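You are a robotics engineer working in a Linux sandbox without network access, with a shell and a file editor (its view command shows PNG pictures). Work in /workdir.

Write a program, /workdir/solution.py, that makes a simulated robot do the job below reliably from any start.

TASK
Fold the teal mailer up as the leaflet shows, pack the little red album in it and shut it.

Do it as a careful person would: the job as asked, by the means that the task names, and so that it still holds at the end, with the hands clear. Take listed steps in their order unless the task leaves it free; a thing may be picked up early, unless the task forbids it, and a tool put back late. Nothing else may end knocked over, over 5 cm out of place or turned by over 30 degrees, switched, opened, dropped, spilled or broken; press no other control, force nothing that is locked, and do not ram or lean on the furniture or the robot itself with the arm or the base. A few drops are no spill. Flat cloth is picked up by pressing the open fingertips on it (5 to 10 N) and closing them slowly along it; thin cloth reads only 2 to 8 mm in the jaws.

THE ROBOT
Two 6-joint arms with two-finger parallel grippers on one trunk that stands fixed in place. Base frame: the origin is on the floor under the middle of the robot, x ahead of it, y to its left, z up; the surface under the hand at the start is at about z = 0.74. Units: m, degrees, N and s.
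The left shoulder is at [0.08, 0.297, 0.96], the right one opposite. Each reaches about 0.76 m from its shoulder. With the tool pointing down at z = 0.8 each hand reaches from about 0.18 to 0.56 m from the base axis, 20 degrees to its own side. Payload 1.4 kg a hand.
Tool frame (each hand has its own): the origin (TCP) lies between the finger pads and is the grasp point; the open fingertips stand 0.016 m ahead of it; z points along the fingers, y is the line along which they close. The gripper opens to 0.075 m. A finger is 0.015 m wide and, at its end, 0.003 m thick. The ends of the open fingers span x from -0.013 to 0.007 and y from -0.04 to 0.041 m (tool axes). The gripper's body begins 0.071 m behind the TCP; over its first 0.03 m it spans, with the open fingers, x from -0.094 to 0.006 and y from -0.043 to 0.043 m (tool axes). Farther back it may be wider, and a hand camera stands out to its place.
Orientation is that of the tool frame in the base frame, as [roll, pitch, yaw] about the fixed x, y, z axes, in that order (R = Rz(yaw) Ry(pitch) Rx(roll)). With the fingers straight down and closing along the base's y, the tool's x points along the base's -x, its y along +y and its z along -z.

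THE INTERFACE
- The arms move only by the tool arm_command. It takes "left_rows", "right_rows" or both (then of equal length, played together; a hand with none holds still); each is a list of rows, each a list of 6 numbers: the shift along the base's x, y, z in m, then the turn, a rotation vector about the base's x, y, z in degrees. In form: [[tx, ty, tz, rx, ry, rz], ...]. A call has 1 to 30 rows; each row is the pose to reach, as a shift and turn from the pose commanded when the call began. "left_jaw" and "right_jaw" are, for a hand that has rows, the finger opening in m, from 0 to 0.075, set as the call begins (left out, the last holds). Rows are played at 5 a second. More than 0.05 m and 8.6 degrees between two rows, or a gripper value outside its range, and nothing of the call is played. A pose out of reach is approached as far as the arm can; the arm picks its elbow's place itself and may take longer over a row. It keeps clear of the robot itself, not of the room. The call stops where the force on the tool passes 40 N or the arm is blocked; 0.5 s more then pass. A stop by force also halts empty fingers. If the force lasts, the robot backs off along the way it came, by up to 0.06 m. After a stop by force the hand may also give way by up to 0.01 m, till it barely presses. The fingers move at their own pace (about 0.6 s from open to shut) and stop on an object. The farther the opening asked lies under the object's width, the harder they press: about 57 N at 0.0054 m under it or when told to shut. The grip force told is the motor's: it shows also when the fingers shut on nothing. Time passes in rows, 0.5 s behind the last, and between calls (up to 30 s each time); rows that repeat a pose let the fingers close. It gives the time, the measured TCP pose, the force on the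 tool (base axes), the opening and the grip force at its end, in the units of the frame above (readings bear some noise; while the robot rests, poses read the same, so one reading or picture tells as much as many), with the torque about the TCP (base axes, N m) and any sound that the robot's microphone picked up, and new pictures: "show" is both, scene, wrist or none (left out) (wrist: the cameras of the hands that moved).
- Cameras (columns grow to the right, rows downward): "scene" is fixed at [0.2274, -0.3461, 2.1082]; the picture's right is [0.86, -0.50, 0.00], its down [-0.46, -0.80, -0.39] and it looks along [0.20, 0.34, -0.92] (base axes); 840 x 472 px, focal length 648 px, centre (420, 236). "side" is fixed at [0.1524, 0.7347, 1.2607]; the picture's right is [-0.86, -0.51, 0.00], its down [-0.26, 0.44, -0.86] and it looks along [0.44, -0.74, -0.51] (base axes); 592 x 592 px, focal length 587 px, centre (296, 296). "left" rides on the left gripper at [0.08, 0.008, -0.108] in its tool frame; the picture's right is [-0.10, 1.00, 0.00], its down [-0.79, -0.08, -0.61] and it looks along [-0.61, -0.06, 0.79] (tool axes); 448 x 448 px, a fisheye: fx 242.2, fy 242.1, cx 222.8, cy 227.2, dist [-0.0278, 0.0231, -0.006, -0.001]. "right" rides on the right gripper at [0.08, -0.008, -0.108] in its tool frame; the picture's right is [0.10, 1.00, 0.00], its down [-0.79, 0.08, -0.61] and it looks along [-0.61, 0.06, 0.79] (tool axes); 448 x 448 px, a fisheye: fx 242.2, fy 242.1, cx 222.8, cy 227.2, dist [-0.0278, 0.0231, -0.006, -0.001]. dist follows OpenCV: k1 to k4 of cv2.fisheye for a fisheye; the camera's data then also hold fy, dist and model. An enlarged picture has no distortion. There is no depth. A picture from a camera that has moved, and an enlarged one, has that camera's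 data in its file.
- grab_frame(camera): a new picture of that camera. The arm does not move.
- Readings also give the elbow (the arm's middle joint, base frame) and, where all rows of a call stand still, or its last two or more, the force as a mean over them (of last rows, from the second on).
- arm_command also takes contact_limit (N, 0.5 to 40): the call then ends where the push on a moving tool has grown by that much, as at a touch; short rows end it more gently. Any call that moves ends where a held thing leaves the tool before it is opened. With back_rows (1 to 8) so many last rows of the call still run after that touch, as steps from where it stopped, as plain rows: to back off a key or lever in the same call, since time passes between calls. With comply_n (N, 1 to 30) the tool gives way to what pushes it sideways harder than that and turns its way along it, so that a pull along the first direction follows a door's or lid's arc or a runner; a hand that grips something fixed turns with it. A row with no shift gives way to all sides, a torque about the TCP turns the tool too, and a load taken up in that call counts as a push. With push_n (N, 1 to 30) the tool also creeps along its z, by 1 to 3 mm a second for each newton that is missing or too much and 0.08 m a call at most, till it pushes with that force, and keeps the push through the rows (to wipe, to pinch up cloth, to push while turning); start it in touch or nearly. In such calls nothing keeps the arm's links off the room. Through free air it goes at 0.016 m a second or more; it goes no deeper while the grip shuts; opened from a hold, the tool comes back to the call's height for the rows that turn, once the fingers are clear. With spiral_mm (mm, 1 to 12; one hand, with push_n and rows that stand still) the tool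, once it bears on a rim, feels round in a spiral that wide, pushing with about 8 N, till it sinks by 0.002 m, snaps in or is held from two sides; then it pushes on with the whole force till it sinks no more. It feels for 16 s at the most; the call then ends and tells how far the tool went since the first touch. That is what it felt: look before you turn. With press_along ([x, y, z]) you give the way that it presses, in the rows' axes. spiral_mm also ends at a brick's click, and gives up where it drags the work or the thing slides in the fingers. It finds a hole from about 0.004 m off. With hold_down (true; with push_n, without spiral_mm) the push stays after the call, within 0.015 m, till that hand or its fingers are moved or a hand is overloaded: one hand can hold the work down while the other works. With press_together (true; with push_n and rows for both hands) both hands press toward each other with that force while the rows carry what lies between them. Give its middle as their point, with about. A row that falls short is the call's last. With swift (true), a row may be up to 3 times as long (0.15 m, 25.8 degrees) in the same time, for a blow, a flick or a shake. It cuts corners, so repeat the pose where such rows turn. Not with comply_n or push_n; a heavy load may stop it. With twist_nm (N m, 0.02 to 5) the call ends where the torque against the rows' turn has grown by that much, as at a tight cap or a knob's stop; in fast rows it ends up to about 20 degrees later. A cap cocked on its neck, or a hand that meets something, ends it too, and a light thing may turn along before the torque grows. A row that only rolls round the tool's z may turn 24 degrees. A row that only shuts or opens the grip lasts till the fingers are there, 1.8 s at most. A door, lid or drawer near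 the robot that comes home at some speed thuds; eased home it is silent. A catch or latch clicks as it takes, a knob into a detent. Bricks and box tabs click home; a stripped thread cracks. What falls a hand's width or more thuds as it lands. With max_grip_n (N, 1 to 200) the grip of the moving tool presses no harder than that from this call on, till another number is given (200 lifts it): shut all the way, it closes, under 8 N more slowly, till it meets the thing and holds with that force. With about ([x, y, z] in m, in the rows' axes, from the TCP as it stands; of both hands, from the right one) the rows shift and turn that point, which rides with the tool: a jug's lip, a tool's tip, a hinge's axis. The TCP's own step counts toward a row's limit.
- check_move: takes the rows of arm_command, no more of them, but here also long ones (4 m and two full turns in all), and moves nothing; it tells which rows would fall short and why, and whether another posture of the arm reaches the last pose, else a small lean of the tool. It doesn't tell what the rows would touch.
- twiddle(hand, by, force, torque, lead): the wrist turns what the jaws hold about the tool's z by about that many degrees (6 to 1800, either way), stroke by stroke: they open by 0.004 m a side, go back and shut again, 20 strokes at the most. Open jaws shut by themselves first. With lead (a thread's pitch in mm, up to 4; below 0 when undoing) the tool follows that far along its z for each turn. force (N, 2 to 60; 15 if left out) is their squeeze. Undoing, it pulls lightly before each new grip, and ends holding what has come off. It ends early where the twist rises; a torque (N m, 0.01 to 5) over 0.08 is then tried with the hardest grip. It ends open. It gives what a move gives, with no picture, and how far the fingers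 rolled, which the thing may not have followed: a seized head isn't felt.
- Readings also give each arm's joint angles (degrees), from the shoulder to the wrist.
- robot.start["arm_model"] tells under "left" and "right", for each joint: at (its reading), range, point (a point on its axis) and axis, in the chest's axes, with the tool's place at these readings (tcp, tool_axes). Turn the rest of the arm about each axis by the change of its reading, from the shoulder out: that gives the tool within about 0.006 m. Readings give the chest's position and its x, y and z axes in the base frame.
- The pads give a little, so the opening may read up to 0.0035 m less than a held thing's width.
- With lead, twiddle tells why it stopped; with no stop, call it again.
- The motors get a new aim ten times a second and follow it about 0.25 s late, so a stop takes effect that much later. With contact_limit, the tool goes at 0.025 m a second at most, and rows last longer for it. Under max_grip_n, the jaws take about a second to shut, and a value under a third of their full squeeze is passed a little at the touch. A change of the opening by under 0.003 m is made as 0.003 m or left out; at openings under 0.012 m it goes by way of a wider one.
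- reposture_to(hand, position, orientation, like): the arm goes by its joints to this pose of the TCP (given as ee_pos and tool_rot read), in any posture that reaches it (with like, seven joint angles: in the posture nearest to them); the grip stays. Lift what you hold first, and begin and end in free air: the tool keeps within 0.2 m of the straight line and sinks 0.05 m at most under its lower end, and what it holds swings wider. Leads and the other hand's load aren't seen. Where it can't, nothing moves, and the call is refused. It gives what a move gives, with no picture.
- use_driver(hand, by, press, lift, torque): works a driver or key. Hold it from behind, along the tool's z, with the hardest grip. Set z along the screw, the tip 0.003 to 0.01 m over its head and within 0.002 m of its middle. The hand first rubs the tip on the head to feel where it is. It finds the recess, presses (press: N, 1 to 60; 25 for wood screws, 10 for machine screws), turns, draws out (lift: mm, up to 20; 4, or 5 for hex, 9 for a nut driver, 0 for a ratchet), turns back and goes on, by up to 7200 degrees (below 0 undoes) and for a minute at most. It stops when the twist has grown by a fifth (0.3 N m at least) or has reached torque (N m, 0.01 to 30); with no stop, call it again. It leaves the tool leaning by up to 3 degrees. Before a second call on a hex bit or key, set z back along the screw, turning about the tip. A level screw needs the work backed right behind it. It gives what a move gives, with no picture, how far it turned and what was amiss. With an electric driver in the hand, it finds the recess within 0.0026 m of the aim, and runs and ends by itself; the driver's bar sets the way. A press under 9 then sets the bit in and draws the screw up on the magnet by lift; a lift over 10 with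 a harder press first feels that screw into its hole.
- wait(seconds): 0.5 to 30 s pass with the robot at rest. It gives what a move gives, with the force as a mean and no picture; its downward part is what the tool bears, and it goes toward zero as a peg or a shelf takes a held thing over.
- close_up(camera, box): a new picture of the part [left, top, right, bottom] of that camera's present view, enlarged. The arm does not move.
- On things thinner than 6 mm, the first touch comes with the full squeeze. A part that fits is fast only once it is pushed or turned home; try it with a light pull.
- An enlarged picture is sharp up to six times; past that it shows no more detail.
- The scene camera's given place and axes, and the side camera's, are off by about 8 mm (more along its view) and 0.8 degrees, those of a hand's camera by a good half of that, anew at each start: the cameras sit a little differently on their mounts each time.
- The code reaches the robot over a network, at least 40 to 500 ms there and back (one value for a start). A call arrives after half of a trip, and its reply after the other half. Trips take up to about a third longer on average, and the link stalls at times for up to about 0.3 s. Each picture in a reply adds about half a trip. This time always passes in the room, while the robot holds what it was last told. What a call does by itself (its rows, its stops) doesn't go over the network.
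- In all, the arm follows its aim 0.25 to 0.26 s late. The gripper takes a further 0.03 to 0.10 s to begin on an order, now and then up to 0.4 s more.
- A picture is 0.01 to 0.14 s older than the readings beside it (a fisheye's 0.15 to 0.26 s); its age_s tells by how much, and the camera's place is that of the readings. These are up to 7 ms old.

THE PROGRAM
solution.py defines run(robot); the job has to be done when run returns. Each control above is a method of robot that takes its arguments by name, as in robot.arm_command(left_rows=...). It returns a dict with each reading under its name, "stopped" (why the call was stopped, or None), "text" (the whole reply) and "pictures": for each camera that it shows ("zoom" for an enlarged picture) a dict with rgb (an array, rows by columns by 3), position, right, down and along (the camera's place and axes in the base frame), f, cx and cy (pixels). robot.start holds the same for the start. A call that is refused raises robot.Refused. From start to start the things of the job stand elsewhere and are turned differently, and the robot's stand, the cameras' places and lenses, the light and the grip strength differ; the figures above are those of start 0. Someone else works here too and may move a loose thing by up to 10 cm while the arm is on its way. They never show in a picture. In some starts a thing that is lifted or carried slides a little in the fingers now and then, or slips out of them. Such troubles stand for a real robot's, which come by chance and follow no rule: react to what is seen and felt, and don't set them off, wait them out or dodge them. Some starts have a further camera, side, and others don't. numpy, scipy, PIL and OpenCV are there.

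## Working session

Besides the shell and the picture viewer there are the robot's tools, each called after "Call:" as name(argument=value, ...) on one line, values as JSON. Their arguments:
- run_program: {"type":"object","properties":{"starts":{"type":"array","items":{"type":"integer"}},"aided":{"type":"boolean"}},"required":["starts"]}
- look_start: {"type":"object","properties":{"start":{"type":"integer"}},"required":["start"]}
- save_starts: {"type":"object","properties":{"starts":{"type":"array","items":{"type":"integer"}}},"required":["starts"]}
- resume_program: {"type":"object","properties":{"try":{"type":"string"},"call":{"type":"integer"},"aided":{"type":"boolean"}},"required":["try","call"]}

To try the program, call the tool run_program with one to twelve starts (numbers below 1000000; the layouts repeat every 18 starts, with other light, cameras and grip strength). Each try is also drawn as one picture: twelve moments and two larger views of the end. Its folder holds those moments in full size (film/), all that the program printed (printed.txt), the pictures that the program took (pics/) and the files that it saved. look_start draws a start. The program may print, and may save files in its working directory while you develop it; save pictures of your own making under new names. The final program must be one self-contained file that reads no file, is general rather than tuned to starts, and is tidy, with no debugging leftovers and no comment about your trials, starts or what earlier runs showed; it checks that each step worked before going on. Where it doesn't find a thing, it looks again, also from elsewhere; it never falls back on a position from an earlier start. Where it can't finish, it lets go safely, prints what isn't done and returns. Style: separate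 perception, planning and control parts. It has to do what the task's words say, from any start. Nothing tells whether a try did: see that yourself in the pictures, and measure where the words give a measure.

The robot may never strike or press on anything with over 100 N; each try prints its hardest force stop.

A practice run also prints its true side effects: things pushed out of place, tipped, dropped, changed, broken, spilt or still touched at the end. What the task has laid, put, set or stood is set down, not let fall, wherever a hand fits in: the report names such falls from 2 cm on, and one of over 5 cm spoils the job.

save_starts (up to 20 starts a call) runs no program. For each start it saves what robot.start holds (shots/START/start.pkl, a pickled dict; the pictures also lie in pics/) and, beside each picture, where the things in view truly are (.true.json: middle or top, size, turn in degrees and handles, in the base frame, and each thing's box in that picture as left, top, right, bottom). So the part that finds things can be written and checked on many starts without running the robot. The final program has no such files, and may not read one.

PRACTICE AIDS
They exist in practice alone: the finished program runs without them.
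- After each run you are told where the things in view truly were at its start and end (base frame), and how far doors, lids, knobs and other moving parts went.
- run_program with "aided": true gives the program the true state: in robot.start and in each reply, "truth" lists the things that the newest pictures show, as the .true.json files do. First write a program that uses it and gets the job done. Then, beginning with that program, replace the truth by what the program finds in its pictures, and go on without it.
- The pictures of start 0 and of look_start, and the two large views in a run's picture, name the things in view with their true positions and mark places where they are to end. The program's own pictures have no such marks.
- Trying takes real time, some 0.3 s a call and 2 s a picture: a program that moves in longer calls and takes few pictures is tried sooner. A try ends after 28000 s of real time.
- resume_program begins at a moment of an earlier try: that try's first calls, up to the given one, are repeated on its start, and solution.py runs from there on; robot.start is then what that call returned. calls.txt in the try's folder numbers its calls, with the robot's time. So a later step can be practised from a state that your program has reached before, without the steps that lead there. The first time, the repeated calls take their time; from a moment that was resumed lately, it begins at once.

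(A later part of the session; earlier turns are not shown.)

```bash
cd /workdir; cat src/i_shut.py
```

```text
from h_fold import *

ALBUM_PICKING = vec(490, -160, TABLE + ALBUM_SIZE[2])
WING_GRIPS = {hand: Pinch(f"{hand} wing", SIDE[hand] * 110, 192.3, -90 - 42 * SIDE[hand], SIDE[hand]) for hand in HANDS}
TUCK_GRIP = Pinch("tuck", 50, 256.7, -112, 1)
LID_CREASE = vec(0, 59, 54.8)
BACKSTOP_OPENING = 24
BACKSTOP_TIP = pad(BACKSTOP_OPENING)
SHUTTING_PLACE = flat_mailer(420, 25, -48)


def set_mailer_aside(bench):
    goal = placed(bench.box, 390, 90, -89)
    if bench.grips or norm(bench.box.origin - goal.origin) > 25 or abs(bench.box["yaw"] - goal["yaw"]) > 8:
        hold_left_wall(bench)
        bench.carry(bench.toward(goal), pressing(2))
        bench.let_go("left", 30)
        bench.lift_off("left", 60)
        bench.rest("left")
        bench.look(x=8, y=8, yaw=4)


def album_grasp(album, heading, height):
    """Jaws across the album's width, from whichever of its ends lies nearer the heading."""
    heading += wrap(album.yaw + 90 - heading, 180)
    R = tool(12, heading + 180, heading)
    return Pose(vec(*album.centre[:2], TABLE + height) - R @ TIP, R)


def roomier_heading(album, box):
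    def room(heading):
        grasp = album_grasp(album, heading, 7)
        return min(freedom("right", grasp, 75), cKDTree(box.cloud()).query(hand_points(grasp, 75))[0].min())

    return max((album.yaw + 90, album.yaw - 90), key=room)


def pick_album(bench):
    hands, hand = bench.hands, "right"
    bench.find_album([hand])
    for _ in range(4):
        slide_album(bench, ALBUM_PICKING)
        heading = roomier_heading(bench.album, bench.box)
        bench.travel(hand, album_grasp(bench.album, heading, 70), jaw=75, settle=True)
        album = bench.find_album([hand])
        above = album_grasp(album, heading, 35)
        if norm(above.p - hands[hand].aim.p) < 40 and norm(turn_of(above.R @ hands[hand].aim.R.T)) < 15:
            hands.go(hand, above)
            hands.settle(hand)
            hands.go(hand, album_grasp(album, heading, 7), step=10)
            hands.grip({hand: 0}, max_grip_n=30)
            say('album', hand)
            require(holds_album(bench), "the album was missed")
            return
    raise Setback("the album did not lie still")


def holds_album(bench):
    return bench.hands["right"].jaw == 0 and abs(bench.hands["right"].opening - ALBUM_SIZE[0]) < 5


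def place_album(bench, trail):
    """The hand leans away from the upright lid, so the album is set down by one edge first. trail gets the poses passed."""
    hands, hand = bench.hands, "right"
    height = bench.fingertip(hand)[2]

    def holding(x, y, up, force=ZERO):
        return at(bench.box.level(), (x, y, height + up), turn(12 * EX) @ tool(12, 180, 0), force=force)

    def follow(*poses):
        for pose in poses:
            hands.go(hand, pose, swing=8, hold=0)
            trail.append(pose)

    lifted, turned = shifted(hands[hand].aim, 14 * EZ), holding(250, 100, 18)
    follow(lifted, lifted._replace(p=turned.p), halfway(hand, lifted._replace(p=turned.p), turned), turned)
    bench.confirm()
    follow(holding(210, -18, 18), holding(165, -18, 74), holding(5, -18, 74), holding(5, 2, 70))
    say('above', hand); peek('above')
    bench.confirm()
    hands.go(hand, [holding(5, 4, 22), holding(5, 5, 8), holding(5, 5, 8, -3 * EZ)], step=12)
    say('down', hand)
    require(holds_album(bench), "the album slipped out of the fingers")
    hands.go(hand, holding(5, 5, 7), 66, hold=3, max_grip_n=200)
    hands.go(hand, drawn_back(hands[hand].aim, 80), hold=0)


def album_is_packed(bench):
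    """Look into the mailer from above."""
    bench.travel("right", at(bench.box.level(), (40, -20, 130), turn(12 * EX) @ tool(12, 180, 0)), jaw=66)
    box = bench.look(x=10, y=10, yaw=6)
    album = find_album([bench.eyes.wrist("right")], TABLE + CARD)
    note('   album in box', album and (box.own(album.centre).round(), wrap(album.yaw - box["yaw"] - 90, 180)))
    return album is not None and (np.abs(box.own(album.centre)[:2]) < (35, 25)).all()


def pack_album(bench):
    """Carry the album over; if that fails with it still in the fingers, it is put back."""
    hands = bench.hands
    if bench.album is None and album_is_packed(bench):
        return
    pick_album(bench)
    trail, bench.album = [hands["right"].aim], None
    try:
        place_album(bench, trail)
    except Setback:
        if holds_album(bench):
            hands.go("right", trail[::-1], step=15)
        raise
    require(album_is_packed(bench), "the album is not in the mailer")


def winged(box, angle, **angles):
    return box.but({"left wing": angle, "right wing": angle}, **angles)


def fold_wings(bench):
    """Take both wings, turn them in, and lower the lid until they stand between the side walls."""
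    hands = bench.hands
    for hand in HANDS:
        bench.travel(hand, drawn_back(WING_GRIPS[hand].pose(bench.box), 70), jaw=50)
    bench.confirm()
    hands.move({hand: WING_GRIPS[hand].pose(bench.box) for hand in HANDS}, step=15)
    hands.settle(*HANDS)
    bench.close_on(WING_GRIPS)
    bench.look()
    grips()
    bench.carry(bench.toward(winged(placed(bench.box, 462, 0, -90, back=89, lid=0), 0)), step=12)
    box = bench.look(x=8, y=8, yaw=4).level()
    grips()
    bench.carry([winged(box, wing, lid=lid) for wing, lid in ((20, 0), (40, 3), (60, 7), (80, 11), (90, 16))], swing=7)
    peek('twisted')
    bench.carry([winged(box, wing, lid=lid) for wing, lid in ((94, 23), (96, 31), (96, 38))], swing=4)
    peek('swung')
    bench.carry([winged(bench.box, 92)])
    bench.look(lid=6, z=3, pitch=4)
    grips()


def lookout(hand, box):
    """A pose clear of the lid's swing from which the hand's camera sees the lid from the side."""
    states = [box.level().but(yaw=box["yaw"] - turned, back=90, lid=56, tuck=0) for turned in (0, 12, 24)]
    poses = [at(state, (-170, 30, 110), tool(42, -5, -165)) if hand == "left" else drawn_back(TUCK_GRIP.pose(state), 70)
             for state in states]
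    return max(poses, key=lambda pose: min(35, freedom(hand, pose, 75)))


def lower_lid(bench):
    """Change over to the tuck flap, and bend the lid down so that it stays half shut."""
    hands = bench.hands
    bench.release("right", 36)
    bench.look(lid=6, z=3, pitch=4, roll=3, yaw=4)
    bench.travel("right", drawn_back(TUCK_GRIP.pose(bench.box), 45), jaw=50, settle=True)
    bench.look()
    hands.go("right", TUCK_GRIP.pose(bench.box), step=12)
    bench.close_on({"right": TUCK_GRIP})
    hands.go("right", TUCK_GRIP.pose(bench.box, -2.5 * EZ))
    bench.release("left", 36, 55)
    bench.travel("left", lookout("left", bench.box))
    box = bench.look(x=8, y=8, yaw=4, lid=6, pitch=4).level()
    grips()
    with suppress(Halt):
        bench.carry([box.but(lid=lid, tuck=tuck) for lid, tuck in ((46, -3), (58, -15), (70, -15), (82, -20))], pressing(2.5), step=12, hold=15)
    peek('lid down')
    bench.carry([box.but(lid=62, tuck=-10)] + [placed(box, 462 - 42 * t, 25 * t, -90 + 42 * t, lid=52, tuck=-5) for t in (0.1, 0.4, 0.7, 1)], pressing(1))
    bench.release("right", 40, 50)
    bench.box = bench.box.but(lid=47, tuck=0)
    bench.look(x=10, y=10, yaw=6, lid=8, tuck=6)


def along(angle):
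    """Direction of the lid, or of the tuck flap, turned forward from upright by the angle."""
    return vec(0, -sin(angle), cos(angle))


def tuck_point(lid, tuck, distance):
    return LID_CREASE + 114.4 * along(lid) + distance * along(lid + tuck)


def backstop(box, y=63, force=0):
    """One left fingertip behind the back wall, the other over its upper edge."""
    return at(box, (0, y, 49), tool(58, -55, -158), BACKSTOP_TIP, (0, -force, -0.2 * force))


def ready_backstop(bench):
    box = bench.box.level()
    require(norm(box.origin - SHUTTING_PLACE.origin) < 80, "the mailer has slid too far from its place")
    off, ready = norm(bench.hands["left"].pose.p - backstop(box).p), shifted(backstop(box, 78), 5 * EZ)
    if off > 30:
        bench.travel("left", ready, jaw=BACKSTOP_OPENING, settle=True)
    elif off > 6:
        bench.hands.go("left", ready, BACKSTOP_OPENING)
        bench.hands.settle("left")


def push_against_backstop(bench, poses, jaws=(), share=0.65):
    """A halt lets both hands go slack, so the move is then taken up again."""
    box = bench.box.level()
    for way in (poses, poses[-1:], poses[-1:]):
        stops = [backstop(box, force=share * max(0, pose.force @ box.axes[:, 1])) for pose in way]
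        with suppress(Halt):
            bench.hands.move({"right": way, "left": stops}, jaws, step=8)
            return


def guide(bench, stages, gain=0.7):
    """Take the right hand through poses and openings, allowing at each for its error and the mailer's give at the one before."""
    box, correction = bench.box.level(), ZERO
    for pose, opening in stages:
        push_against_backstop(bench, [shifted(pose, correction)], {"right": opening})
        error = (bench.hands["right"].pose.p - pose.p) @ box.axes - (bench.fingertip("left", BACKSTOP_TIP)[1] - 63) * EY
        correction = np.clip(correction - gain * box.axes @ error, -20, 20)
        note('   want', error.round()); say('astride', 'right', pad(opening)); say('stop', 'left', BACKSTOP_TIP); peek('astride')


def on_lid(box, lid, push=0, off=0):
    inward = along(lid + 90)
    return at(box, LID_CREASE + 95 * along(lid) - (off + CARD / 2) * inward, turn(10 * EX) @ tool(0, 0, 0), force=push * inward)


def tuck_is_in(box):
    return box["lid"] > 66 and tuck_point(box["lid"], box["tuck"], 46.3)[1] > -60


def inspect_lid(bench, guesses):
    for hand in HANDS:
        bench.travel(hand, lookout(hand, bench.box), jaw=75)
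    return bench.look(unless=[dict(lid=lid, tuck=tuck) for lid, tuck in guesses], x=8, y=8, yaw=6, lid=7, tuck=12)


def size_up_lid(bench):
    """After a setback, lid and tuck flap may stand anyhow."""
    if bench.attempt:
        inspect_lid(bench, [(lid, tuck) for lid in (36, 50, 64, 76) for tuck in (0, 35, 70, 100)] + [(90, 90)])


def bend_tuck(bench):
    """Bend the tuck flap down over the front wall with the fingers' sloping edges."""
    hands, edge = bench.hands, vec(-20, 0, 0)

    def wedge(lid, tuck, slope, along_lid=0, across=0, off=0):
        point = tuck_point(lid, tuck, 46.3)
        force = along_lid * unit(LID_CREASE - point) + across * along(lid + tuck + 90)
        return at(bench.box.level(), point + off * along(90 - slope), tool(37 - slope, 90, -90), edge, force)

    lid, tuck = bench.box["lid"], bench.box["tuck"]
    if tuck > 20:
        return
    ready_backstop(bench)
    bench.travel("right", wedge(lid, tuck, 40, off=22), jaw=20, settle=True)
    lid = bench.confirm()["lid"]
    hands.go("left", backstop(bench.box.level()), step=10)
    hands["right"].contact = edge
    lowering = [(lid, tuck, 42), (lid + 5, tuck, 45, 2, 1), (max(lid + 5, 70), tuck, 48, 2.5, 2), (87, tuck, 48, 3.5, 3)]
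    bending = [stage for stage in ((87, 20, 46, 4, 4.5), (86, 45, 35, 3, 5), (84, 62, 22, 2, 5.5), (83, 70, 15, 2, 6)) if stage[1] > tuck]
    push_against_backstop(bench, [wedge(*stage) for stage in lowering])
    push_against_backstop(bench, [wedge(*stage) for stage in bending])
    say('wedge', 'right', edge); say('stop', 'left', BACKSTOP_TIP); peek('wedge')
    push_against_backstop(bench, [wedge(84, 62, 20), wedge(84, 40, 25, off=15), wedge(74, 28, 30, off=25)])
    hands["right"].contact = TIP
    bench.box = bench.box.but(lid=72, tuck=30)
    bench.look(unless=[dict(lid=73, tuck=0), dict(lid=60, tuck=45)], x=8, y=8, yaw=6, lid=10, tuck=12)
    require(bench.box["tuck"] > 20, "the tuck flap's crease did not give")


def lower_tuck_edge(bench):
    """Press the lid down until the tuck flap's edge stands only a little above the front wall."""
    for height in (74, 62, 50):
        box = bench.box.level()
        if box["tuck"] > 68 or tuck_point(box["lid"], box["tuck"], 46.3)[2] < 88:
            return
        low = next((lid for lid in range(50, 87) if tuck_point(lid, box["tuck"], 46.3)[2] < height), 87)
        bench.travel("right", on_lid(box, box["lid"], off=20), jaw=0, settle=True)
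        box = bench.confirm().level()
        bench.hands.go("right", [on_lid(box, lid, push) for lid, push in zip(np.linspace(box["lid"], low, 3), (0, 1, 1.5))], step=8, hold=8)
        say('press', 'right'); peek('press')
        bench.lift_off("right", 60)
        bench.box = box.but(lid=low - 3)
        bench.look(unless=[dict(lid=box["lid"])], x=8, y=8, yaw=4, lid=8)


def glance(bench, *guesses):
    """The mailer as it is while the hands are at work on its lid; each guess gives the angles of lid and tuck flap."""
    box = bench.box
    try:
        first, *others = (dict(lid=lid, tuck=tuck) for lid, tuck in guesses)
        bench.box = box.but(first)
        return bench.look(unless=others, z=4, pitch=4, lid=6, tuck=10)
    finally:
        bench.box = box


def overfold_tuck(bench):
    """With one fingertip on the lid, push the tuck flap's edge round with the other pad; then squeeze the fold."""
    hands, box = bench.hands, bench.box.level()

    def on_edge(lid, tuck, lean, opening, depth, push=0, off=0):
        point = tuck_point(lid, tuck, 46.3)
        return at(box, point + off * along(lid), turn(lean * EX) @ tool(0, 0, 0), pad(opening) - depth * EZ, push * unit(LID_CREASE - point))

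    def spanning(lid, tuck, push=0, off=0, depth=bench.varied(9, 11, 7, 12)):
        slant = azimuth((75, depth)) + np.degrees(np.arcsin((46.3 * sin(tuck) + CARD / 2) / np.hypot(75, depth)))
        return on_edge(lid, tuck, slant + lid - 90 - 0.3 * push, 75, depth, push, off)

    def astride(lid, tuck, lean, push, depth):
        opening = min(75, (46.3 * sin(tuck) + CARD + depth * sin(lid - lean)) / cos(lid - lean))
        pose = on_edge(lid, tuck, lean, opening, depth, push)
        return pose._replace(force=pose.force - (tuck > 125) * EZ), opening

    def folded(tuck):
        """The lid rises as the flap goes round, so that the flap's edge passes over the front wall."""
        return min(lid - 3, np.interp(tuck, (40, 55, 100), (74, 71, 60))), tuck

    def squeezing():
        """It is cut short if the lid rises so far that its wings might come out."""
        if glance(bench, (58, 100), (48, 95))["lid"] > 46:
            yield astride(57, 122, 21, 2.5, 9)
            if glance(bench, (53, 118), (43, 113))["lid"] > 47:
                yield astride(56, 138, 29, 1.5, 11)
                yield astride(56, 138, 29, 1.5, 11)
                yield astride(52, 112, 20, 0.5, 17)

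    def span():
        return bench.fingertip("left", BACKSTOP_TIP)[1] - bench.fingertip("right", pad(hands["right"].jaw))[1]

    if box["tuck"] > 68:
        return
    ready_backstop(bench)
    bench.travel("right", shifted(spanning(box["lid"], box["tuck"], off=12), 25 * EZ), jaw=75, settle=True)
    box = bench.confirm().level()
    hands.go("left", backstop(box), step=10)
    lid, tuck, stiffness = box["lid"] + 4, box["tuck"], np.interp(box["tuck"], (32, 55), (1, 0.45))
    hands.go("right", spanning(lid, tuck, off=10), step=10)
    hands.settle("right")
    say('astride', 'right', pad(75)); say('stop', 'left', BACKSTOP_TIP); peek('astride')
    way = [spanning(lid, tuck, off=-3), spanning(lid, tuck, 2 * stiffness), spanning(*folded(tuck + 12), 5 * stiffness)]
    push_against_backstop(bench, way)
    say('astride', 'right', pad(75)); say('stop', 'left', BACKSTOP_TIP); peek('astride')
    for push in (6.5, 7.5, 8.5, 9.5, 10.5, 12):
        if span() < 140:
            break
        push_against_backstop(bench, [spanning(*folded(max(55, tuck + 25)), push * stiffness)])
        say('astride', 'right', pad(75)); say('stop', 'left', BACKSTOP_TIP); peek('astride')
    state = glance(bench, (65, 75), (56, tuck), (lid, tuck))
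    require(span() > 108 and state["lid"] > 50 and state["tuck"] > tuck + 12, "the finger lost the tuck flap's edge")
    push_against_backstop(bench, [on_edge(*folded(100), 17, 70, 8, 3)], {"right": 70})
    say('astride', 'right', pad(72)); say('stop', 'left', BACKSTOP_TIP); peek('astride')
    require(span() > 100, "the finger lost the tuck flap's edge")
    guide(bench, squeezing(), 0.5)
    push_against_backstop(bench, [on_edge(51, 85, 20, 75, 16), shifted(on_edge(50, 72, 20, 75, 14), -6 * box.axes[:, 1])], {"right": 75})
    say('astride', 'right', pad(75)); say('stop', 'left', BACKSTOP_TIP); peek('astride')
    hands.go("right", shifted(on_edge(50, 72, 20, 75, -20), -10 * box.axes[:, 1]), step=10)
    bench.box = box.but(lid=47, tuck=76)
    bench.look(unless=[dict(lid=60, tuck=48), dict(lid=33, tuck=77), dict(lid=lid, tuck=tuck)], x=8, y=8, yaw=6, lid=8, tuck=12)
    require(bench.box["tuck"] > 62, "the tuck flap did not stay folded")


def enter_tuck(bench):
    """With one fingertip on the tuck flap and one on the lid, guide the flap in behind the front wall."""
    hands, box, lean = bench.hands, bench.box.level(), 26

    def on_flap(lid, tuck, opening, push=0, down=0, off=0, reach=33):
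        inward = along(lid + tuck + 90)
        point = tuck_point(lid, tuck, reach) - (off + CARD / 2) * inward
        return at(box, point, turn(lean * EX) @ tool(0, 0, 0), pad(opening), push * inward + down * along(lid + 90))

    def on_both(lid, tuck, opening, *forces):
        return on_flap(lid, tuck, opening, *forces, reach=opening * sin(lean + 90 - lid) / sin(tuck) - 2)

    if tuck_is_in(box):
        return
    ready_backstop(bench)
    bench.travel("right", shifted(on_flap(box["lid"], box["tuck"], 56, off=16), 20 * EZ), jaw=56, settle=True)
    box = bench.confirm().level()
    lid, tuck = box["lid"], box["tuck"]
    hands.move({"left": backstop(box), "right": on_flap(lid, tuck, 56, off=14)}, step=10)
    hands.settle("right")
    push_against_backstop(bench, [on_flap(lid, tuck, 46)], {"right": 46})
    push_against_backstop(bench, [on_flap(55, 95, 46, 2.3), on_flap(55, 112, 46, 3.2)])
    say('flap', 'right', pad(46)); say('stop', 'left', BACKSTOP_TIP); peek('astride')
    guide(bench, [(on_both(lid, tuck, 38, 2.2, 1.8), 38) for lid, tuck in ((58, 115), (63, 115), (68, 114), (73, 112), (77, 110), (78, 109))])
    back = bench.fingertip("right", pad(-38))
    push_against_backstop(bench, [at(box, back, turn(12 * EX) @ tool(0, 0, 0), pad(-58))], {"right": 58})
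    say('open', 'right', pad(58)); peek('open')
    hands.go("right", shifted(hands["right"].aim, 30 * EZ), step=12)
    bench.box = box.but(lid=73, tuck=100)
    bench.look(unless=[dict(lid=68, tuck=70), dict(lid=55, tuck=77)], x=8, y=8, yaw=6, lid=6, tuck=10)
    require(tuck_is_in(bench.box), "the tuck flap did not go in behind the front wall")


def press_lid(bench):
    hands, box = bench.hands, bench.box.level()
    bench.withdraw("left")
    bench.travel("right", on_lid(box, box["lid"], off=20), jaw=0, settle=True)
    box = bench.confirm().level()
    hands.go("right", [on_lid(box, box["lid"]), on_lid(box, max(80, box["lid"]), 3), on_lid(box, 90, 5), on_lid(box, 90, 7)], step=8, hold=10)
    say('press', 'right'); peek('press')
    bench.lift_off("right", 60)
    bench.box = box.but(lid=90, tuck=90)
    box = inspect_lid(bench, [(73, 100), (68, 70), (80, 50)])
    require(box["lid"] > 84 and box["tuck"] > 68, "the lid did not stay shut")
```

```bash
cd /workdir; cat src/g_job.py src/j_run.py src/f_control.py
```

```text
from f_control import *

WORK_PLACE = flat_mailer(380, 70, -80)
ALBUM_PARKING = vec(600, -185, TABLE + ALBUM_SIZE[2])


class Bench:
    """What is known of the things on the table, and the moves that all steps share."""

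    def __init__(self, robot):
        self.hands = Hands(robot)
        self.eyes = Eyes(robot, self.hands)
        self.box, self.album = None, None
        self.grips, self.locked = {}, set()
        self.attempt = 0

    def varied(self, *values):
        """Another value for each attempt at a stage."""
        return values[self.attempt % len(values)]

    def things(self):
        points = [np.full((1, 3), 1e4)]
        if self.box is not None:
            points.append(self.box.cloud())
        if self.album is not None:
            corners = album_corners(self.album)
            points += [np.linspace(a, b, 8) for a in corners[:4] for b in corners[:4]]
        return np.vstack(points)

    def travel(self, hand, goal, jaw=None, settle=False):
        """Through free air, round the things and the other hand."""
        arm, other = self.hands[hand], self.hands[OTHER[hand]]
        obstacle = np.vstack([hand_points(other.pose, other.opening), wrist_points(other.hand, other.pose)])
        for room in (25, 45, 70):
            with suppress(Halt):
                way, _ = plan_way(hand, arm.aim, goal, max(arm.jaw, jaw or 0), self.things(), obstacle, room)
                self.hands.go(hand, way, jaw, step=35, swing=8)
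                if settle:
                    self.hands.settle(hand)
                return
        raise Setback(f"the {hand} hand found no way")

    def rest(self, *hands):
        for hand in hands:
            if norm(self.hands[hand].aim.p - rest_pose(hand).p) > 20:
                self.travel(hand, rest_pose(hand))

    def find_flat(self, hands=()):
        """Search the whole table for the flat mailer, with the hands' cameras too if the fixed ones don't show it."""
        views = [self.eyes.enlarged(camera, vec((150, -250, TABLE), (150, 450, TABLE), (750, 450, TABLE), (750, -250, TABLE)))
                 for camera in self.eyes.fixed] + [self.eyes.wrist(hand) for hand in hands]
        box, share = find_flat_mailer(views)
        if share < 0.55 and not hands:
            for hand in HANDS:
                self.travel(hand, reach_out(hand, vec(330, -150 * SIDE[hand], TABLE + 230), 5))
            return self.find_flat(HANDS)
        require(share > 0.5, "the flat mailer was not found")
        self.box = fit_edges(views, box, dict(x=30, y=30, yaw=10), (8, 0.8), (20, 12, 8, 5, 3)).box

    def look(self, hands=HANDS, unless=(), **spread):
        """Update the mailer's state; spread names what is less certain than usual, unless lists other angles that it may have."""
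        usual = dict(x=5, y=5, z=0.7, yaw=2, pitch=0.7, roll=0.7, **{name: 2.5 for name in HINGES if name not in self.locked})
        spread = {**usual, **{name.replace("_", " "): sigma for name, sigma in spread.items()}}
        guesses = [self.box.but(angles) for angles in ({}, *unless)]
        views = self.eyes.views(self.box, hands)
        fit = best_fit(views, [fit_mailer(views, guess, spread) for guess in guesses])
        if fit.agreeing < 150 or bare_share(views, fit.box) > 0.22:
            seen(views, fit, spread)
            views = self.eyes.views(self.box, hands, 160)
            guesses += [relocate(views, guess) for guess in guesses]
            fit = best_fit(views, [fit_mailer(views, guess, {**spread, "x": 10, "y": 10, "yaw": 6}) for guess in guesses])
        seen(views, fit, spread)
        require(fit.agreeing > 40, "the mailer was not seen")
        self.box = fit.box
        self.grips = {hand: grip.as_held(self.box, self.hands[hand].pose) for hand, grip in self.grips.items()}
        return self.box

    def confirm(self):
        """Look again after the hands have travelled to the loose mailer."""
        before, box = self.box, self.look(x=10, y=10, yaw=6)
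        require(norm(box.origin - before.origin) < 15 and abs(box["yaw"] - before["yaw"]) < 8, "the mailer was moved")
        return box

    def fingertip(self, hand, tip=TIP):
        """Where it is, in the mailer's frame."""
        pose = self.hands[hand].pose
        return self.box.own(pose.p + pose.R @ tip)

    def close_on(self, grips, thickness=(1.2, 4.0), **options):
        self.hands.grip(dict.fromkeys(grips, 0), **options)
        for hand, grip in grips.items():
            require(thickness[0] < self.hands[hand].opening < thickness[1], f"the {hand} hand missed the {grip.panel} panel")
            self.grips[hand] = grip

    def let_go(self, hand, opening):
        self.grips.pop(hand, None)
        self.hands.go(hand, self.hands[hand].aim._replace(force=ZERO), opening, hold=4, max_grip_n=200)

    def release(self, hand, opening, distance=60):
        self.let_go(hand, opening)
        self.hands.go(hand, drawn_back(self.hands[hand].aim, distance), step=15, hold=0)

    def withdraw(self, hand):
        """From wherever the hand is to its resting place."""
        arm = self.hands[hand]
        arm.contact = TIP
        if norm(arm.aim.p - rest_pose(hand).p) > 20:
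            with suppress(Halt):
                self.release(hand, min(75, arm.opening + 20) if arm.opening > 1.2 else 0, 50)
            self.rest(hand)
        self.grips.pop(hand, None)

    def carry(self, states, forces=lambda hand, state: ZERO, step=14, **options):
        """Take the mailer through the states with the hands that hold it."""
        self.hands.move({hand: [above_table(grip.pose(state, forces(hand, state)), 3) for state in states]
                         for hand, grip in self.grips.items()}, step=step, **options)
        self.box = states[-1]
        for hand in self.grips:
            require(self.hands[hand].opening > 1.2, f"the card slipped out of the {hand} hand")

    def toward(self, goal, count=None):
        count = count or int(max(abs(goal[name] - self.box[name]) for name in goal if name not in "xyz") / 12) + 1
        return [self.box.toward(goal, share) for share in np.arange(1, count + 1) / count]

    def hold_down(self, hand, point, R, force):
        self.travel(hand, at(self.box, point + 40 * EZ, R), jaw=0)
        self.hands.go(hand, landing(at(self.box, point, R, force=-force * EZ)), step=12)

    def lift_off(self, hand, height=45):
        pose = self.hands[hand].aim._replace(force=ZERO)
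        self.hands.go(hand, [pose, shifted(pose, height * EZ)], step=15, hold=0)

    def find_album(self, hands=()):
        place = vec((300, -350, TABLE), (300, 100, TABLE), (850, 100, TABLE), (850, -350, TABLE))
        if self.album is not None:
            place = self.album.centre + 110 * np.array([EX, EY, -EX, -EY])
        album = find_album([self.eyes.enlarged("scene", place)] + [self.eyes.wrist(hand) for hand in hands])
        for point in (vec(480, -200, TABLE + 200), vec(480, -50, TABLE + 200), vec(380, -150, TABLE + 200)):
            if album is None:
                self.travel("right", reach_out("right", point, 20))
                album = find_album([self.eyes.snap("scene"), self.eyes.wrist("right")])
        require(album is not None, "the album was not found")
        self.album = album
        return album


def calibrate(bench):
    """Learn the errors of arms and cameras by looking at the flat mailer from many sides."""
    hands, eyes = bench.hands, bench.eyes
    bench.rest(*HANDS)
    bench.find_flat()
    box, random, sightings = bench.box, np.random.default_rng(1), {hand: [] for hand in HANDS}
    eyes.align("scene", box)
    for hand in HANDS:
        arm, poses = hands[hand], survey_poses(hand, box, random)
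        waiting = [next(poses) for _ in range(13)]
        while waiting:
            nearest = min(range(len(waiting)), key=lambda i: norm(joints(hand, waiting[i]) - joints(hand, arm.aim)))
            bench.travel(hand, waiting.pop(nearest), jaw=75)
            view = eyes.snap(hand)
            nominal = view.position, view.axes
            view.position, view.axes = arm.errors.true_camera(*nominal, arm.reading, arm.travel)
            if found := sight_camera(view, box):
                sightings[hand].append(Sighting(arm.reading, arm.travel, nominal, *found))
        require(len(sightings[hand]) >= 8, f"the {hand} hand's camera did not see the mailer")
        bench.rest(hand)
    after = fit_edges([eyes.enlarged("scene", box.cloud())], box, dict(x=30, y=30, yaw=10))
    require(after.agreeing > 100 and norm(after.box.origin - box.origin) < 3, "the mailer was moved")
    errors, bench.box, misfit = solve_arm_errors(sightings, box)
    require(misfit < 1.1, "the pictures of the mailer disagree")
    for hand in HANDS:
        hands[hand].errors = errors[hand]
        hands[hand].aim = hands[hand].pose
    for camera in list(eyes.fixed):
        if not eyes.align(camera, bench.box) and camera != "scene":
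            del eyes.fixed[camera]


def slide_album(bench, goal):
    """Put the closed fingertips on the album and draw it along the table."""
    hands, hand = bench.hands, "right"
    for tries in range(6):
        top = bench.album.centre + EZ * ALBUM_SIZE[2] / 2
        if norm(top - goal) < 25:
            return
        require(tries < 5, "the album could not be slid")
        inward = near_corner(bench.album, hand) if norm(top - SHOULDER[hand]) > 700 else ZERO
        start, end, press = top + inward, goal + inward, -6 * EZ
        touch = dragging_posture(hand, [start + 40 * EZ, start, end])
        bench.travel(hand, touch(start + 40 * EZ), jaw=75, settle=True)
        if norm(bench.find_album([hand]).centre + EZ * ALBUM_SIZE[2] / 2 - top) > 20:
            continue
        hands.grip({hand: 0})
        hands.go(hand, landing(touch(start, press)), step=10)
        way = [touch(point, press + 2.5 * unit(end - start)) for point in np.linspace(start, end, 6)[1:]]
        say('pressed', hand)
        hands.go(hand, way[0], step=4, hold=0)
        say('drawn', hand)
        hands.go(hand, way[1:] + [touch(end), touch(end + 60 * EZ)], step=12)
        hands.grip({hand: 75})
        bench.album = bench.album._replace(centre=goal - EZ * ALBUM_SIZE[2] / 2)
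        bench.find_album([hand])


def lay_out(bench):
    """Make room, and draw the flat mailer to where both hands can work on it."""
    hands = bench.hands
    for _ in range(4):
        bench.rest(*HANDS)
        bench.find_flat()
        box = bench.look((), z=0.01, pitch=0.01, roll=0.01, left_top=8).level()
        spots, states = drag_plan(box, WORK_PLACE)
        swept = np.vstack([state.cloud() for state in states + [flat_mailer(350, 30, -55), flat_mailer(360, 50, -100)]])
        album = bench.find_album()
        if album.centre[0] < 560 or cKDTree(swept).query(album.centre)[0] < 70:
            slide_album(bench, ALBUM_PARKING)
        if norm(box.origin - WORK_PLACE.origin) < 20 and abs(box["yaw"] - WORK_PLACE["yaw"]) < 6:
            return

        def touch(hand, state, up=0, force=ZERO):
            return reach_out(hand, state.origin + state.axes @ spots[hand][0] + up * EZ, spots[hand][1], force)

        for hand in HANDS:
            bench.travel(hand, touch(hand, box, 35), jaw=0)
        if norm(bench.look(x=20, y=20, yaw=6).origin - box.origin) > 8:
            continue
        hands.move({hand: landing(touch(hand, box, force=-8 * EZ)) for hand in HANDS}, step=12)
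        hands.move({hand: [touch(hand, b, force=5.5 * unit((touch(hand, b).p - touch(hand, a).p) * [1, 1, 0]) - 8 * EZ)
                           for a, b in zip(states, states[1:])] for hand in HANDS}, step=10)
        bench.box = WORK_PLACE
        hands.move({hand: [touch(hand, WORK_PLACE, force=-4 * EZ), touch(hand, WORK_PLACE, 60)] for hand in HANDS}, step=12)
    raise Setback("the mailer could not be drawn to the work place")
from i_shut import *

STAGES = [
    ("measure the arms", calibrate),
    ("lay the blank out", lay_out, take_front_wall),
    ("crease the back wall", hold_front_wall, crease_back_wall),
    ("fold the front wall", hold_front_wall, fold_front_wall),
    ("fold the back wall", hold_front_wall, fold_back_wall),
    ("fold the left side", hold_front_wall, fold_left_ears, fold_left_wall),
    ("change hands", hold_left_wall),
    ("fold the right side", hold_left_wall, fold_right_ears, fold_right_wall),
    ("pack the album", set_mailer_aside, pack_album),
    ("fold the lid's wings in", fold_wings, lower_lid),
    ("tuck the lid in", size_up_lid, bend_tuck, lower_tuck_edge, overfold_tuck, enter_tuck, press_lid),
]
ATTEMPTS = 5


def recover(bench, before, holders):
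    """Take the hands away, but for one that held the mailer before and still does, and see how things stand."""
    for hand in HANDS:
        if hand not in holders or hand not in bench.grips or bench.hands[hand].opening < 1.2:
            bench.withdraw(hand)
    if before is None:
        return
    expected = bench.box
    if bench.grips:
        bench.carry([before.level()], pressing(2))
    bench.box = bench.box.level().but({name: expected[name] for name in HINGES})
    loose = [name for name in HINGES if name not in bench.locked]
    bench.look(unless=[{name: before[name] for name in loose}], x=20, y=20, yaw=10, **dict.fromkeys(loose, 10))


def carry_out(bench, steps):
    """Work through the steps of a stage, beginning anew after a setback."""
    before, holders = bench.box, set(bench.grips)
    for bench.attempt in range(ATTEMPTS):
        try:
            if bench.attempt:
                recover(bench, before, holders)
                mark('recover')
            for step in steps:
                step(bench)
                mark(step.__name__)
            return
        except Setback as setback:
            note('SETBACK', step.__name__, setback)
            if bench.attempt == ATTEMPTS - 1:
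                raise
            print(f"Trying again, because {setback}")


def run(robot):
    bench = Bench(robot)
    for index, (_, *steps) in enumerate(STAGES):
        try:
            carry_out(bench, steps)
        except Setback as setback:
            print(f"Not done, because {setback}:", "; ".join(goal for goal, *_ in STAGES[index:]))
            break
    for hand in HANDS:
        with suppress(Setback):
            bench.withdraw(hand)
from e_plan import *

FRICTION = vec(0.2, 1.25, 0.8, 0.6, 0.7, 0.55)
STIFFNESS = vec(80, 80, 80, 10, 10, 10) * 1000 * np.pi / 180


class Arm:
    """What is known of one arm. aim is the true pose that is wanted; command is what the motors were told for it."""

    def __init__(self, hand, reply):
        self.hand, self.errors = hand, ArmErrors(hand, ArmErrors.USUAL)
        self.travel, self.trim, self.contact = np.zeros(6), np.zeros(6), TIP
        self.read(reply)
        self.jaw = self.opening
        self.forget_command()

    def read(self, reply):
        R = Rotation.from_euler("xyz", reply[f"{self.hand}_tool_rot"], degrees=True).as_matrix()
        self.reading = Pose(1000 * np.array(reply[f"{self.hand}_ee_pos"], float), R)
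        self.opening = 1000 * reply[f"{self.hand}_grip_width"]
        self.posture = [float(angle) for angle in reply[f"{self.hand}_joint angles"]]

    @property
    def pose(self):
        return self.errors.true_pose(self.reading, self.travel)

    def forget_command(self):
        self.command, self.aim, self.trim = self.reading, self.pose, np.zeros(6)

    def joint_error(self):
        return self.errors.read_joints(self.pose) - self.errors.read_joints(self.aim)

    def commands(self, aims):
        """Lead each aim by the joints' friction, and by their give under the force that is to be exerted."""
        before, last, commands = self.errors.read_joints(self.aim), self.command, []
        for aim in aims:
            q = self.errors.read_joints(aim)
            self.travel = np.where(np.abs(q - before) > 0.02, np.sign(q - before), self.travel)
            _, points, axes = linkage(self.hand, q)
            give = np.cross(axes, aim.p + aim.R @ self.contact - points) @ aim.force / STIFFNESS
            led = q + (FRICTION + BACKLASH) * self.travel + give + self.trim
            p, R, _ = linkage(self.hand, np.clip(led, LIMITS[:, 0] - [0, 0, 4, 0, 0, 0], LIMITS[:, 1]))[0]
            shift, rotation = p - last.p, turn_of(R @ last.R.T)
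            last = Pose(last.p + shift * min(1, 48 / (norm(shift) + 1e-9)), turn(rotation * min(1, 8.4 / (norm(rotation) + 1e-9))) @ last.R)
            commands.append(last)
            before = q
        return commands


class Hands:
    """Moves both arms through true poses."""

    def __init__(self, robot):
        self.robot, self.heard = robot, ""
        self.arms = {hand: Arm(hand, robot.start) for hand in HANDS}

    def __getitem__(self, hand):
        return self.arms[hand]

    def take(self, reply):
        for arm in self.arms.values():
            arm.read(reply)
        return self.listen(reply)

    def listen(self, reply):
        self.heard += "".join(re.findall(r"heard:.*", reply["text"]))
        return reply

    def wait(self, seconds):
        self.take(self.robot.wait(seconds=seconds))

    def move(self, ways, jaws=(), step=25, swing=6, rows=1, hold=2, **options):
        """ways gives a pose or a list of poses for each hand; each leg takes at least so many rows."""
        jaws = dict(jaws)
        ways = {**{hand: self[hand].aim for hand in jaws}, **ways}
        ways = {hand: [self[hand].aim] + ([way] if isinstance(way, Pose) else list(way)) for hand, way in ways.items()}
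        aims = {hand: [] for hand in ways}
        for i in range(1, max(map(len, ways.values()))):
            legs = {hand: (way[min(i - 1, len(way) - 1)], way[min(i, len(way) - 1)]) for hand, way in ways.items()}
            n = int(np.ceil(max(max(norm(b.p - a.p) / step, norm(turn_of(b.R @ a.R.T)) / swing, norm(b.force - a.force) / 3, rows)
                                for a, b in legs.values()) - 1e-6))
            for hand, (a, b) in legs.items():
                rotation = turn_of(b.R @ a.R.T)
                aims[hand] += [Pose(a.p + (b.p - a.p) * t, turn(rotation * t) @ a.R, a.force + (b.force - a.force) * t)
                               for t in np.arange(1, n + 1) / n]
        aims = {hand: way + way[-1:] * hold for hand, way in aims.items()}
        for first in range(0, max(map(len, aims.values())), 30):
            self.play({hand: way[first:first + 30] for hand, way in aims.items()}, jaws, options)

    def play(self, aims, jaws, options, chances=2):
        """One call to the robot. It is taken up again if it only stopped because open jaws lost touch with card."""
        arguments, commands = dict(options), {hand: self[hand].commands(way) for hand, way in aims.items()}
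        for hand, way in commands.items():
            start = self[hand].command
            arguments[f"{hand}_rows"] = [np.r_[(pose.p - start.p) / 1000, turn_of(pose.R @ start.R.T)].tolist() for pose in way]
            if hand in jaws:
                self[hand].jaw = jaws[hand]
                arguments[f"{hand}_jaw"] = jaws[hand] / 1000
        try:
            reply = self.take(self.robot.arm_command(**arguments))
        except self.robot.Refused as refusal:
            raise Setback(f"a move was refused: {refusal}") from refusal
        if reason := reply["stopped"]:
            ways = {hand: aims.get(hand, [self[hand].aim] * max(map(len, aims.values()))) for hand in HANDS}
            for arm in self.arms.values():
                arm.forget_command()
            brushed = re.search(r"row (\d+) \((left|right) hand\): the held thing", reason)
            if chances and brushed and self[brushed[2]].jaw > 0:
                return self.play({hand: way[int(brushed[1]) - 1:] for hand, way in ways.items()}, jaws, options, chances - 1)
            raise (Halt if "held thing" in reason or "blocked" in reason else Setback)(reason)
        short = {hand: int(row) for hand, row in re.findall(r"(left|right) hand out of reach[^:]*: row (\d+)", reply["text"])}
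        last = min(short.values(), default=0) - 1
        for hand in aims:
            self[hand].command, self[hand].aim = commands[hand][last], aims[hand][last]
        for hand in short:
            self.anchor(hand)
        if short:
            raise Halt(f"the {' and '.join(short)} hand fell short")

    def anchor(self, hand):
        """After a move that fell short, make the commanded pose the present one."""
        arm = self[hand]
        angles = Rotation.from_matrix(arm.reading.R).as_euler("xyz", degrees=True).tolist()
        with suppress(self.robot.Refused):
            self.take(self.robot.reposture_to(hand=hand, position=(arm.reading.p / 1000).tolist(), orientation=angles, like=arm.posture))
        arm.forget_command()

    def go(self, hand, way, jaw=None, **options):
        self.move({hand: way}, {} if jaw is None else {hand: jaw}, **options)

    def grip(self, jaws, **options):
        self.move({}, jaws, hold=4, **options)

    def settle(self, *hands, tolerance=2.0):
        """Take out what is left of the error, in free air."""
        for _ in range(3):
            off = [self[h] for h in hands if norm(self[h].pose.p - self[h].aim.p) > tolerance
                   or norm(turn_of(self[h].pose.R @ self[h].aim.R.T)) > 1.5]
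            if not off:
                return
            for arm in off:
                error = arm.joint_error()
                large = np.abs(error) > 0.15
                arm.travel = np.where(large, -np.sign(error), arm.travel)
                arm.trim = np.clip(arm.trim - 0.7 * error * large, -1.5, 1.5)
            self.move({arm.hand: arm.aim for arm in off})


class Eyes:
    """Takes pictures and corrects their cameras' places."""

    def __init__(self, robot, hands):
        self.robot, self.hands = robot, hands
        self.fixed = {name: View(picture) for name, picture in robot.start["pictures"].items() if name in ("scene", "side")}
        self.offsets = {name: np.zeros(6) for name in self.fixed}

    def snap(self, camera):
        return View(self.hands.listen(self.robot.grab_frame(camera=camera))["pictures"][camera])

    def wrist(self, hand):
        view, arm = self.snap(hand), self.hands[hand]
        view.position, view.axes = arm.errors.true_camera(view.position, view.axes, arm.reading, arm.travel)
        return view

    def enlarged(self, camera, points, border=45):
        """A fixed camera's picture of the part of its view that holds the points, or of all of it."""
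        whole = self.fixed[camera]
        pixels, edge = whole.project(points), border * whole.density(points.mean(0))
        box = np.clip([pixels.min(0) - edge, pixels.max(0) + edge], 0, whole.size[::-1]).astype(int)
        if (box[1] - box[0]).min() < 30:
            view = self.snap(camera)
        else:
            view = View(self.hands.listen(self.robot.close_up(camera=camera, box=box.ravel().tolist()))["pictures"]["zoom"])
        view.move(self.offsets[camera])
        return view

    def align(self, camera, box):
        """Correct a fixed camera's place by the flat mailer; tells whether it saw enough of it."""
        self.offsets[camera] = np.zeros(6)
        fit = fit_edges([self.enlarged(camera, box.cloud())], box, {}, (10, 1), (35, 25, 15, 8, 5, 3, 3))
        self.offsets[camera] = fit.offsets[0]
        return fit.agreeing > 100

    def views(self, box, hands=HANDS, border=45):
        views = [self.enlarged(camera, box.cloud(), border) for camera in self.fixed] + [self.wrist(hand) for hand in hands]
        for view in views:
            view.scale = max(view.density(box.origin), 1.2)
        return views
```

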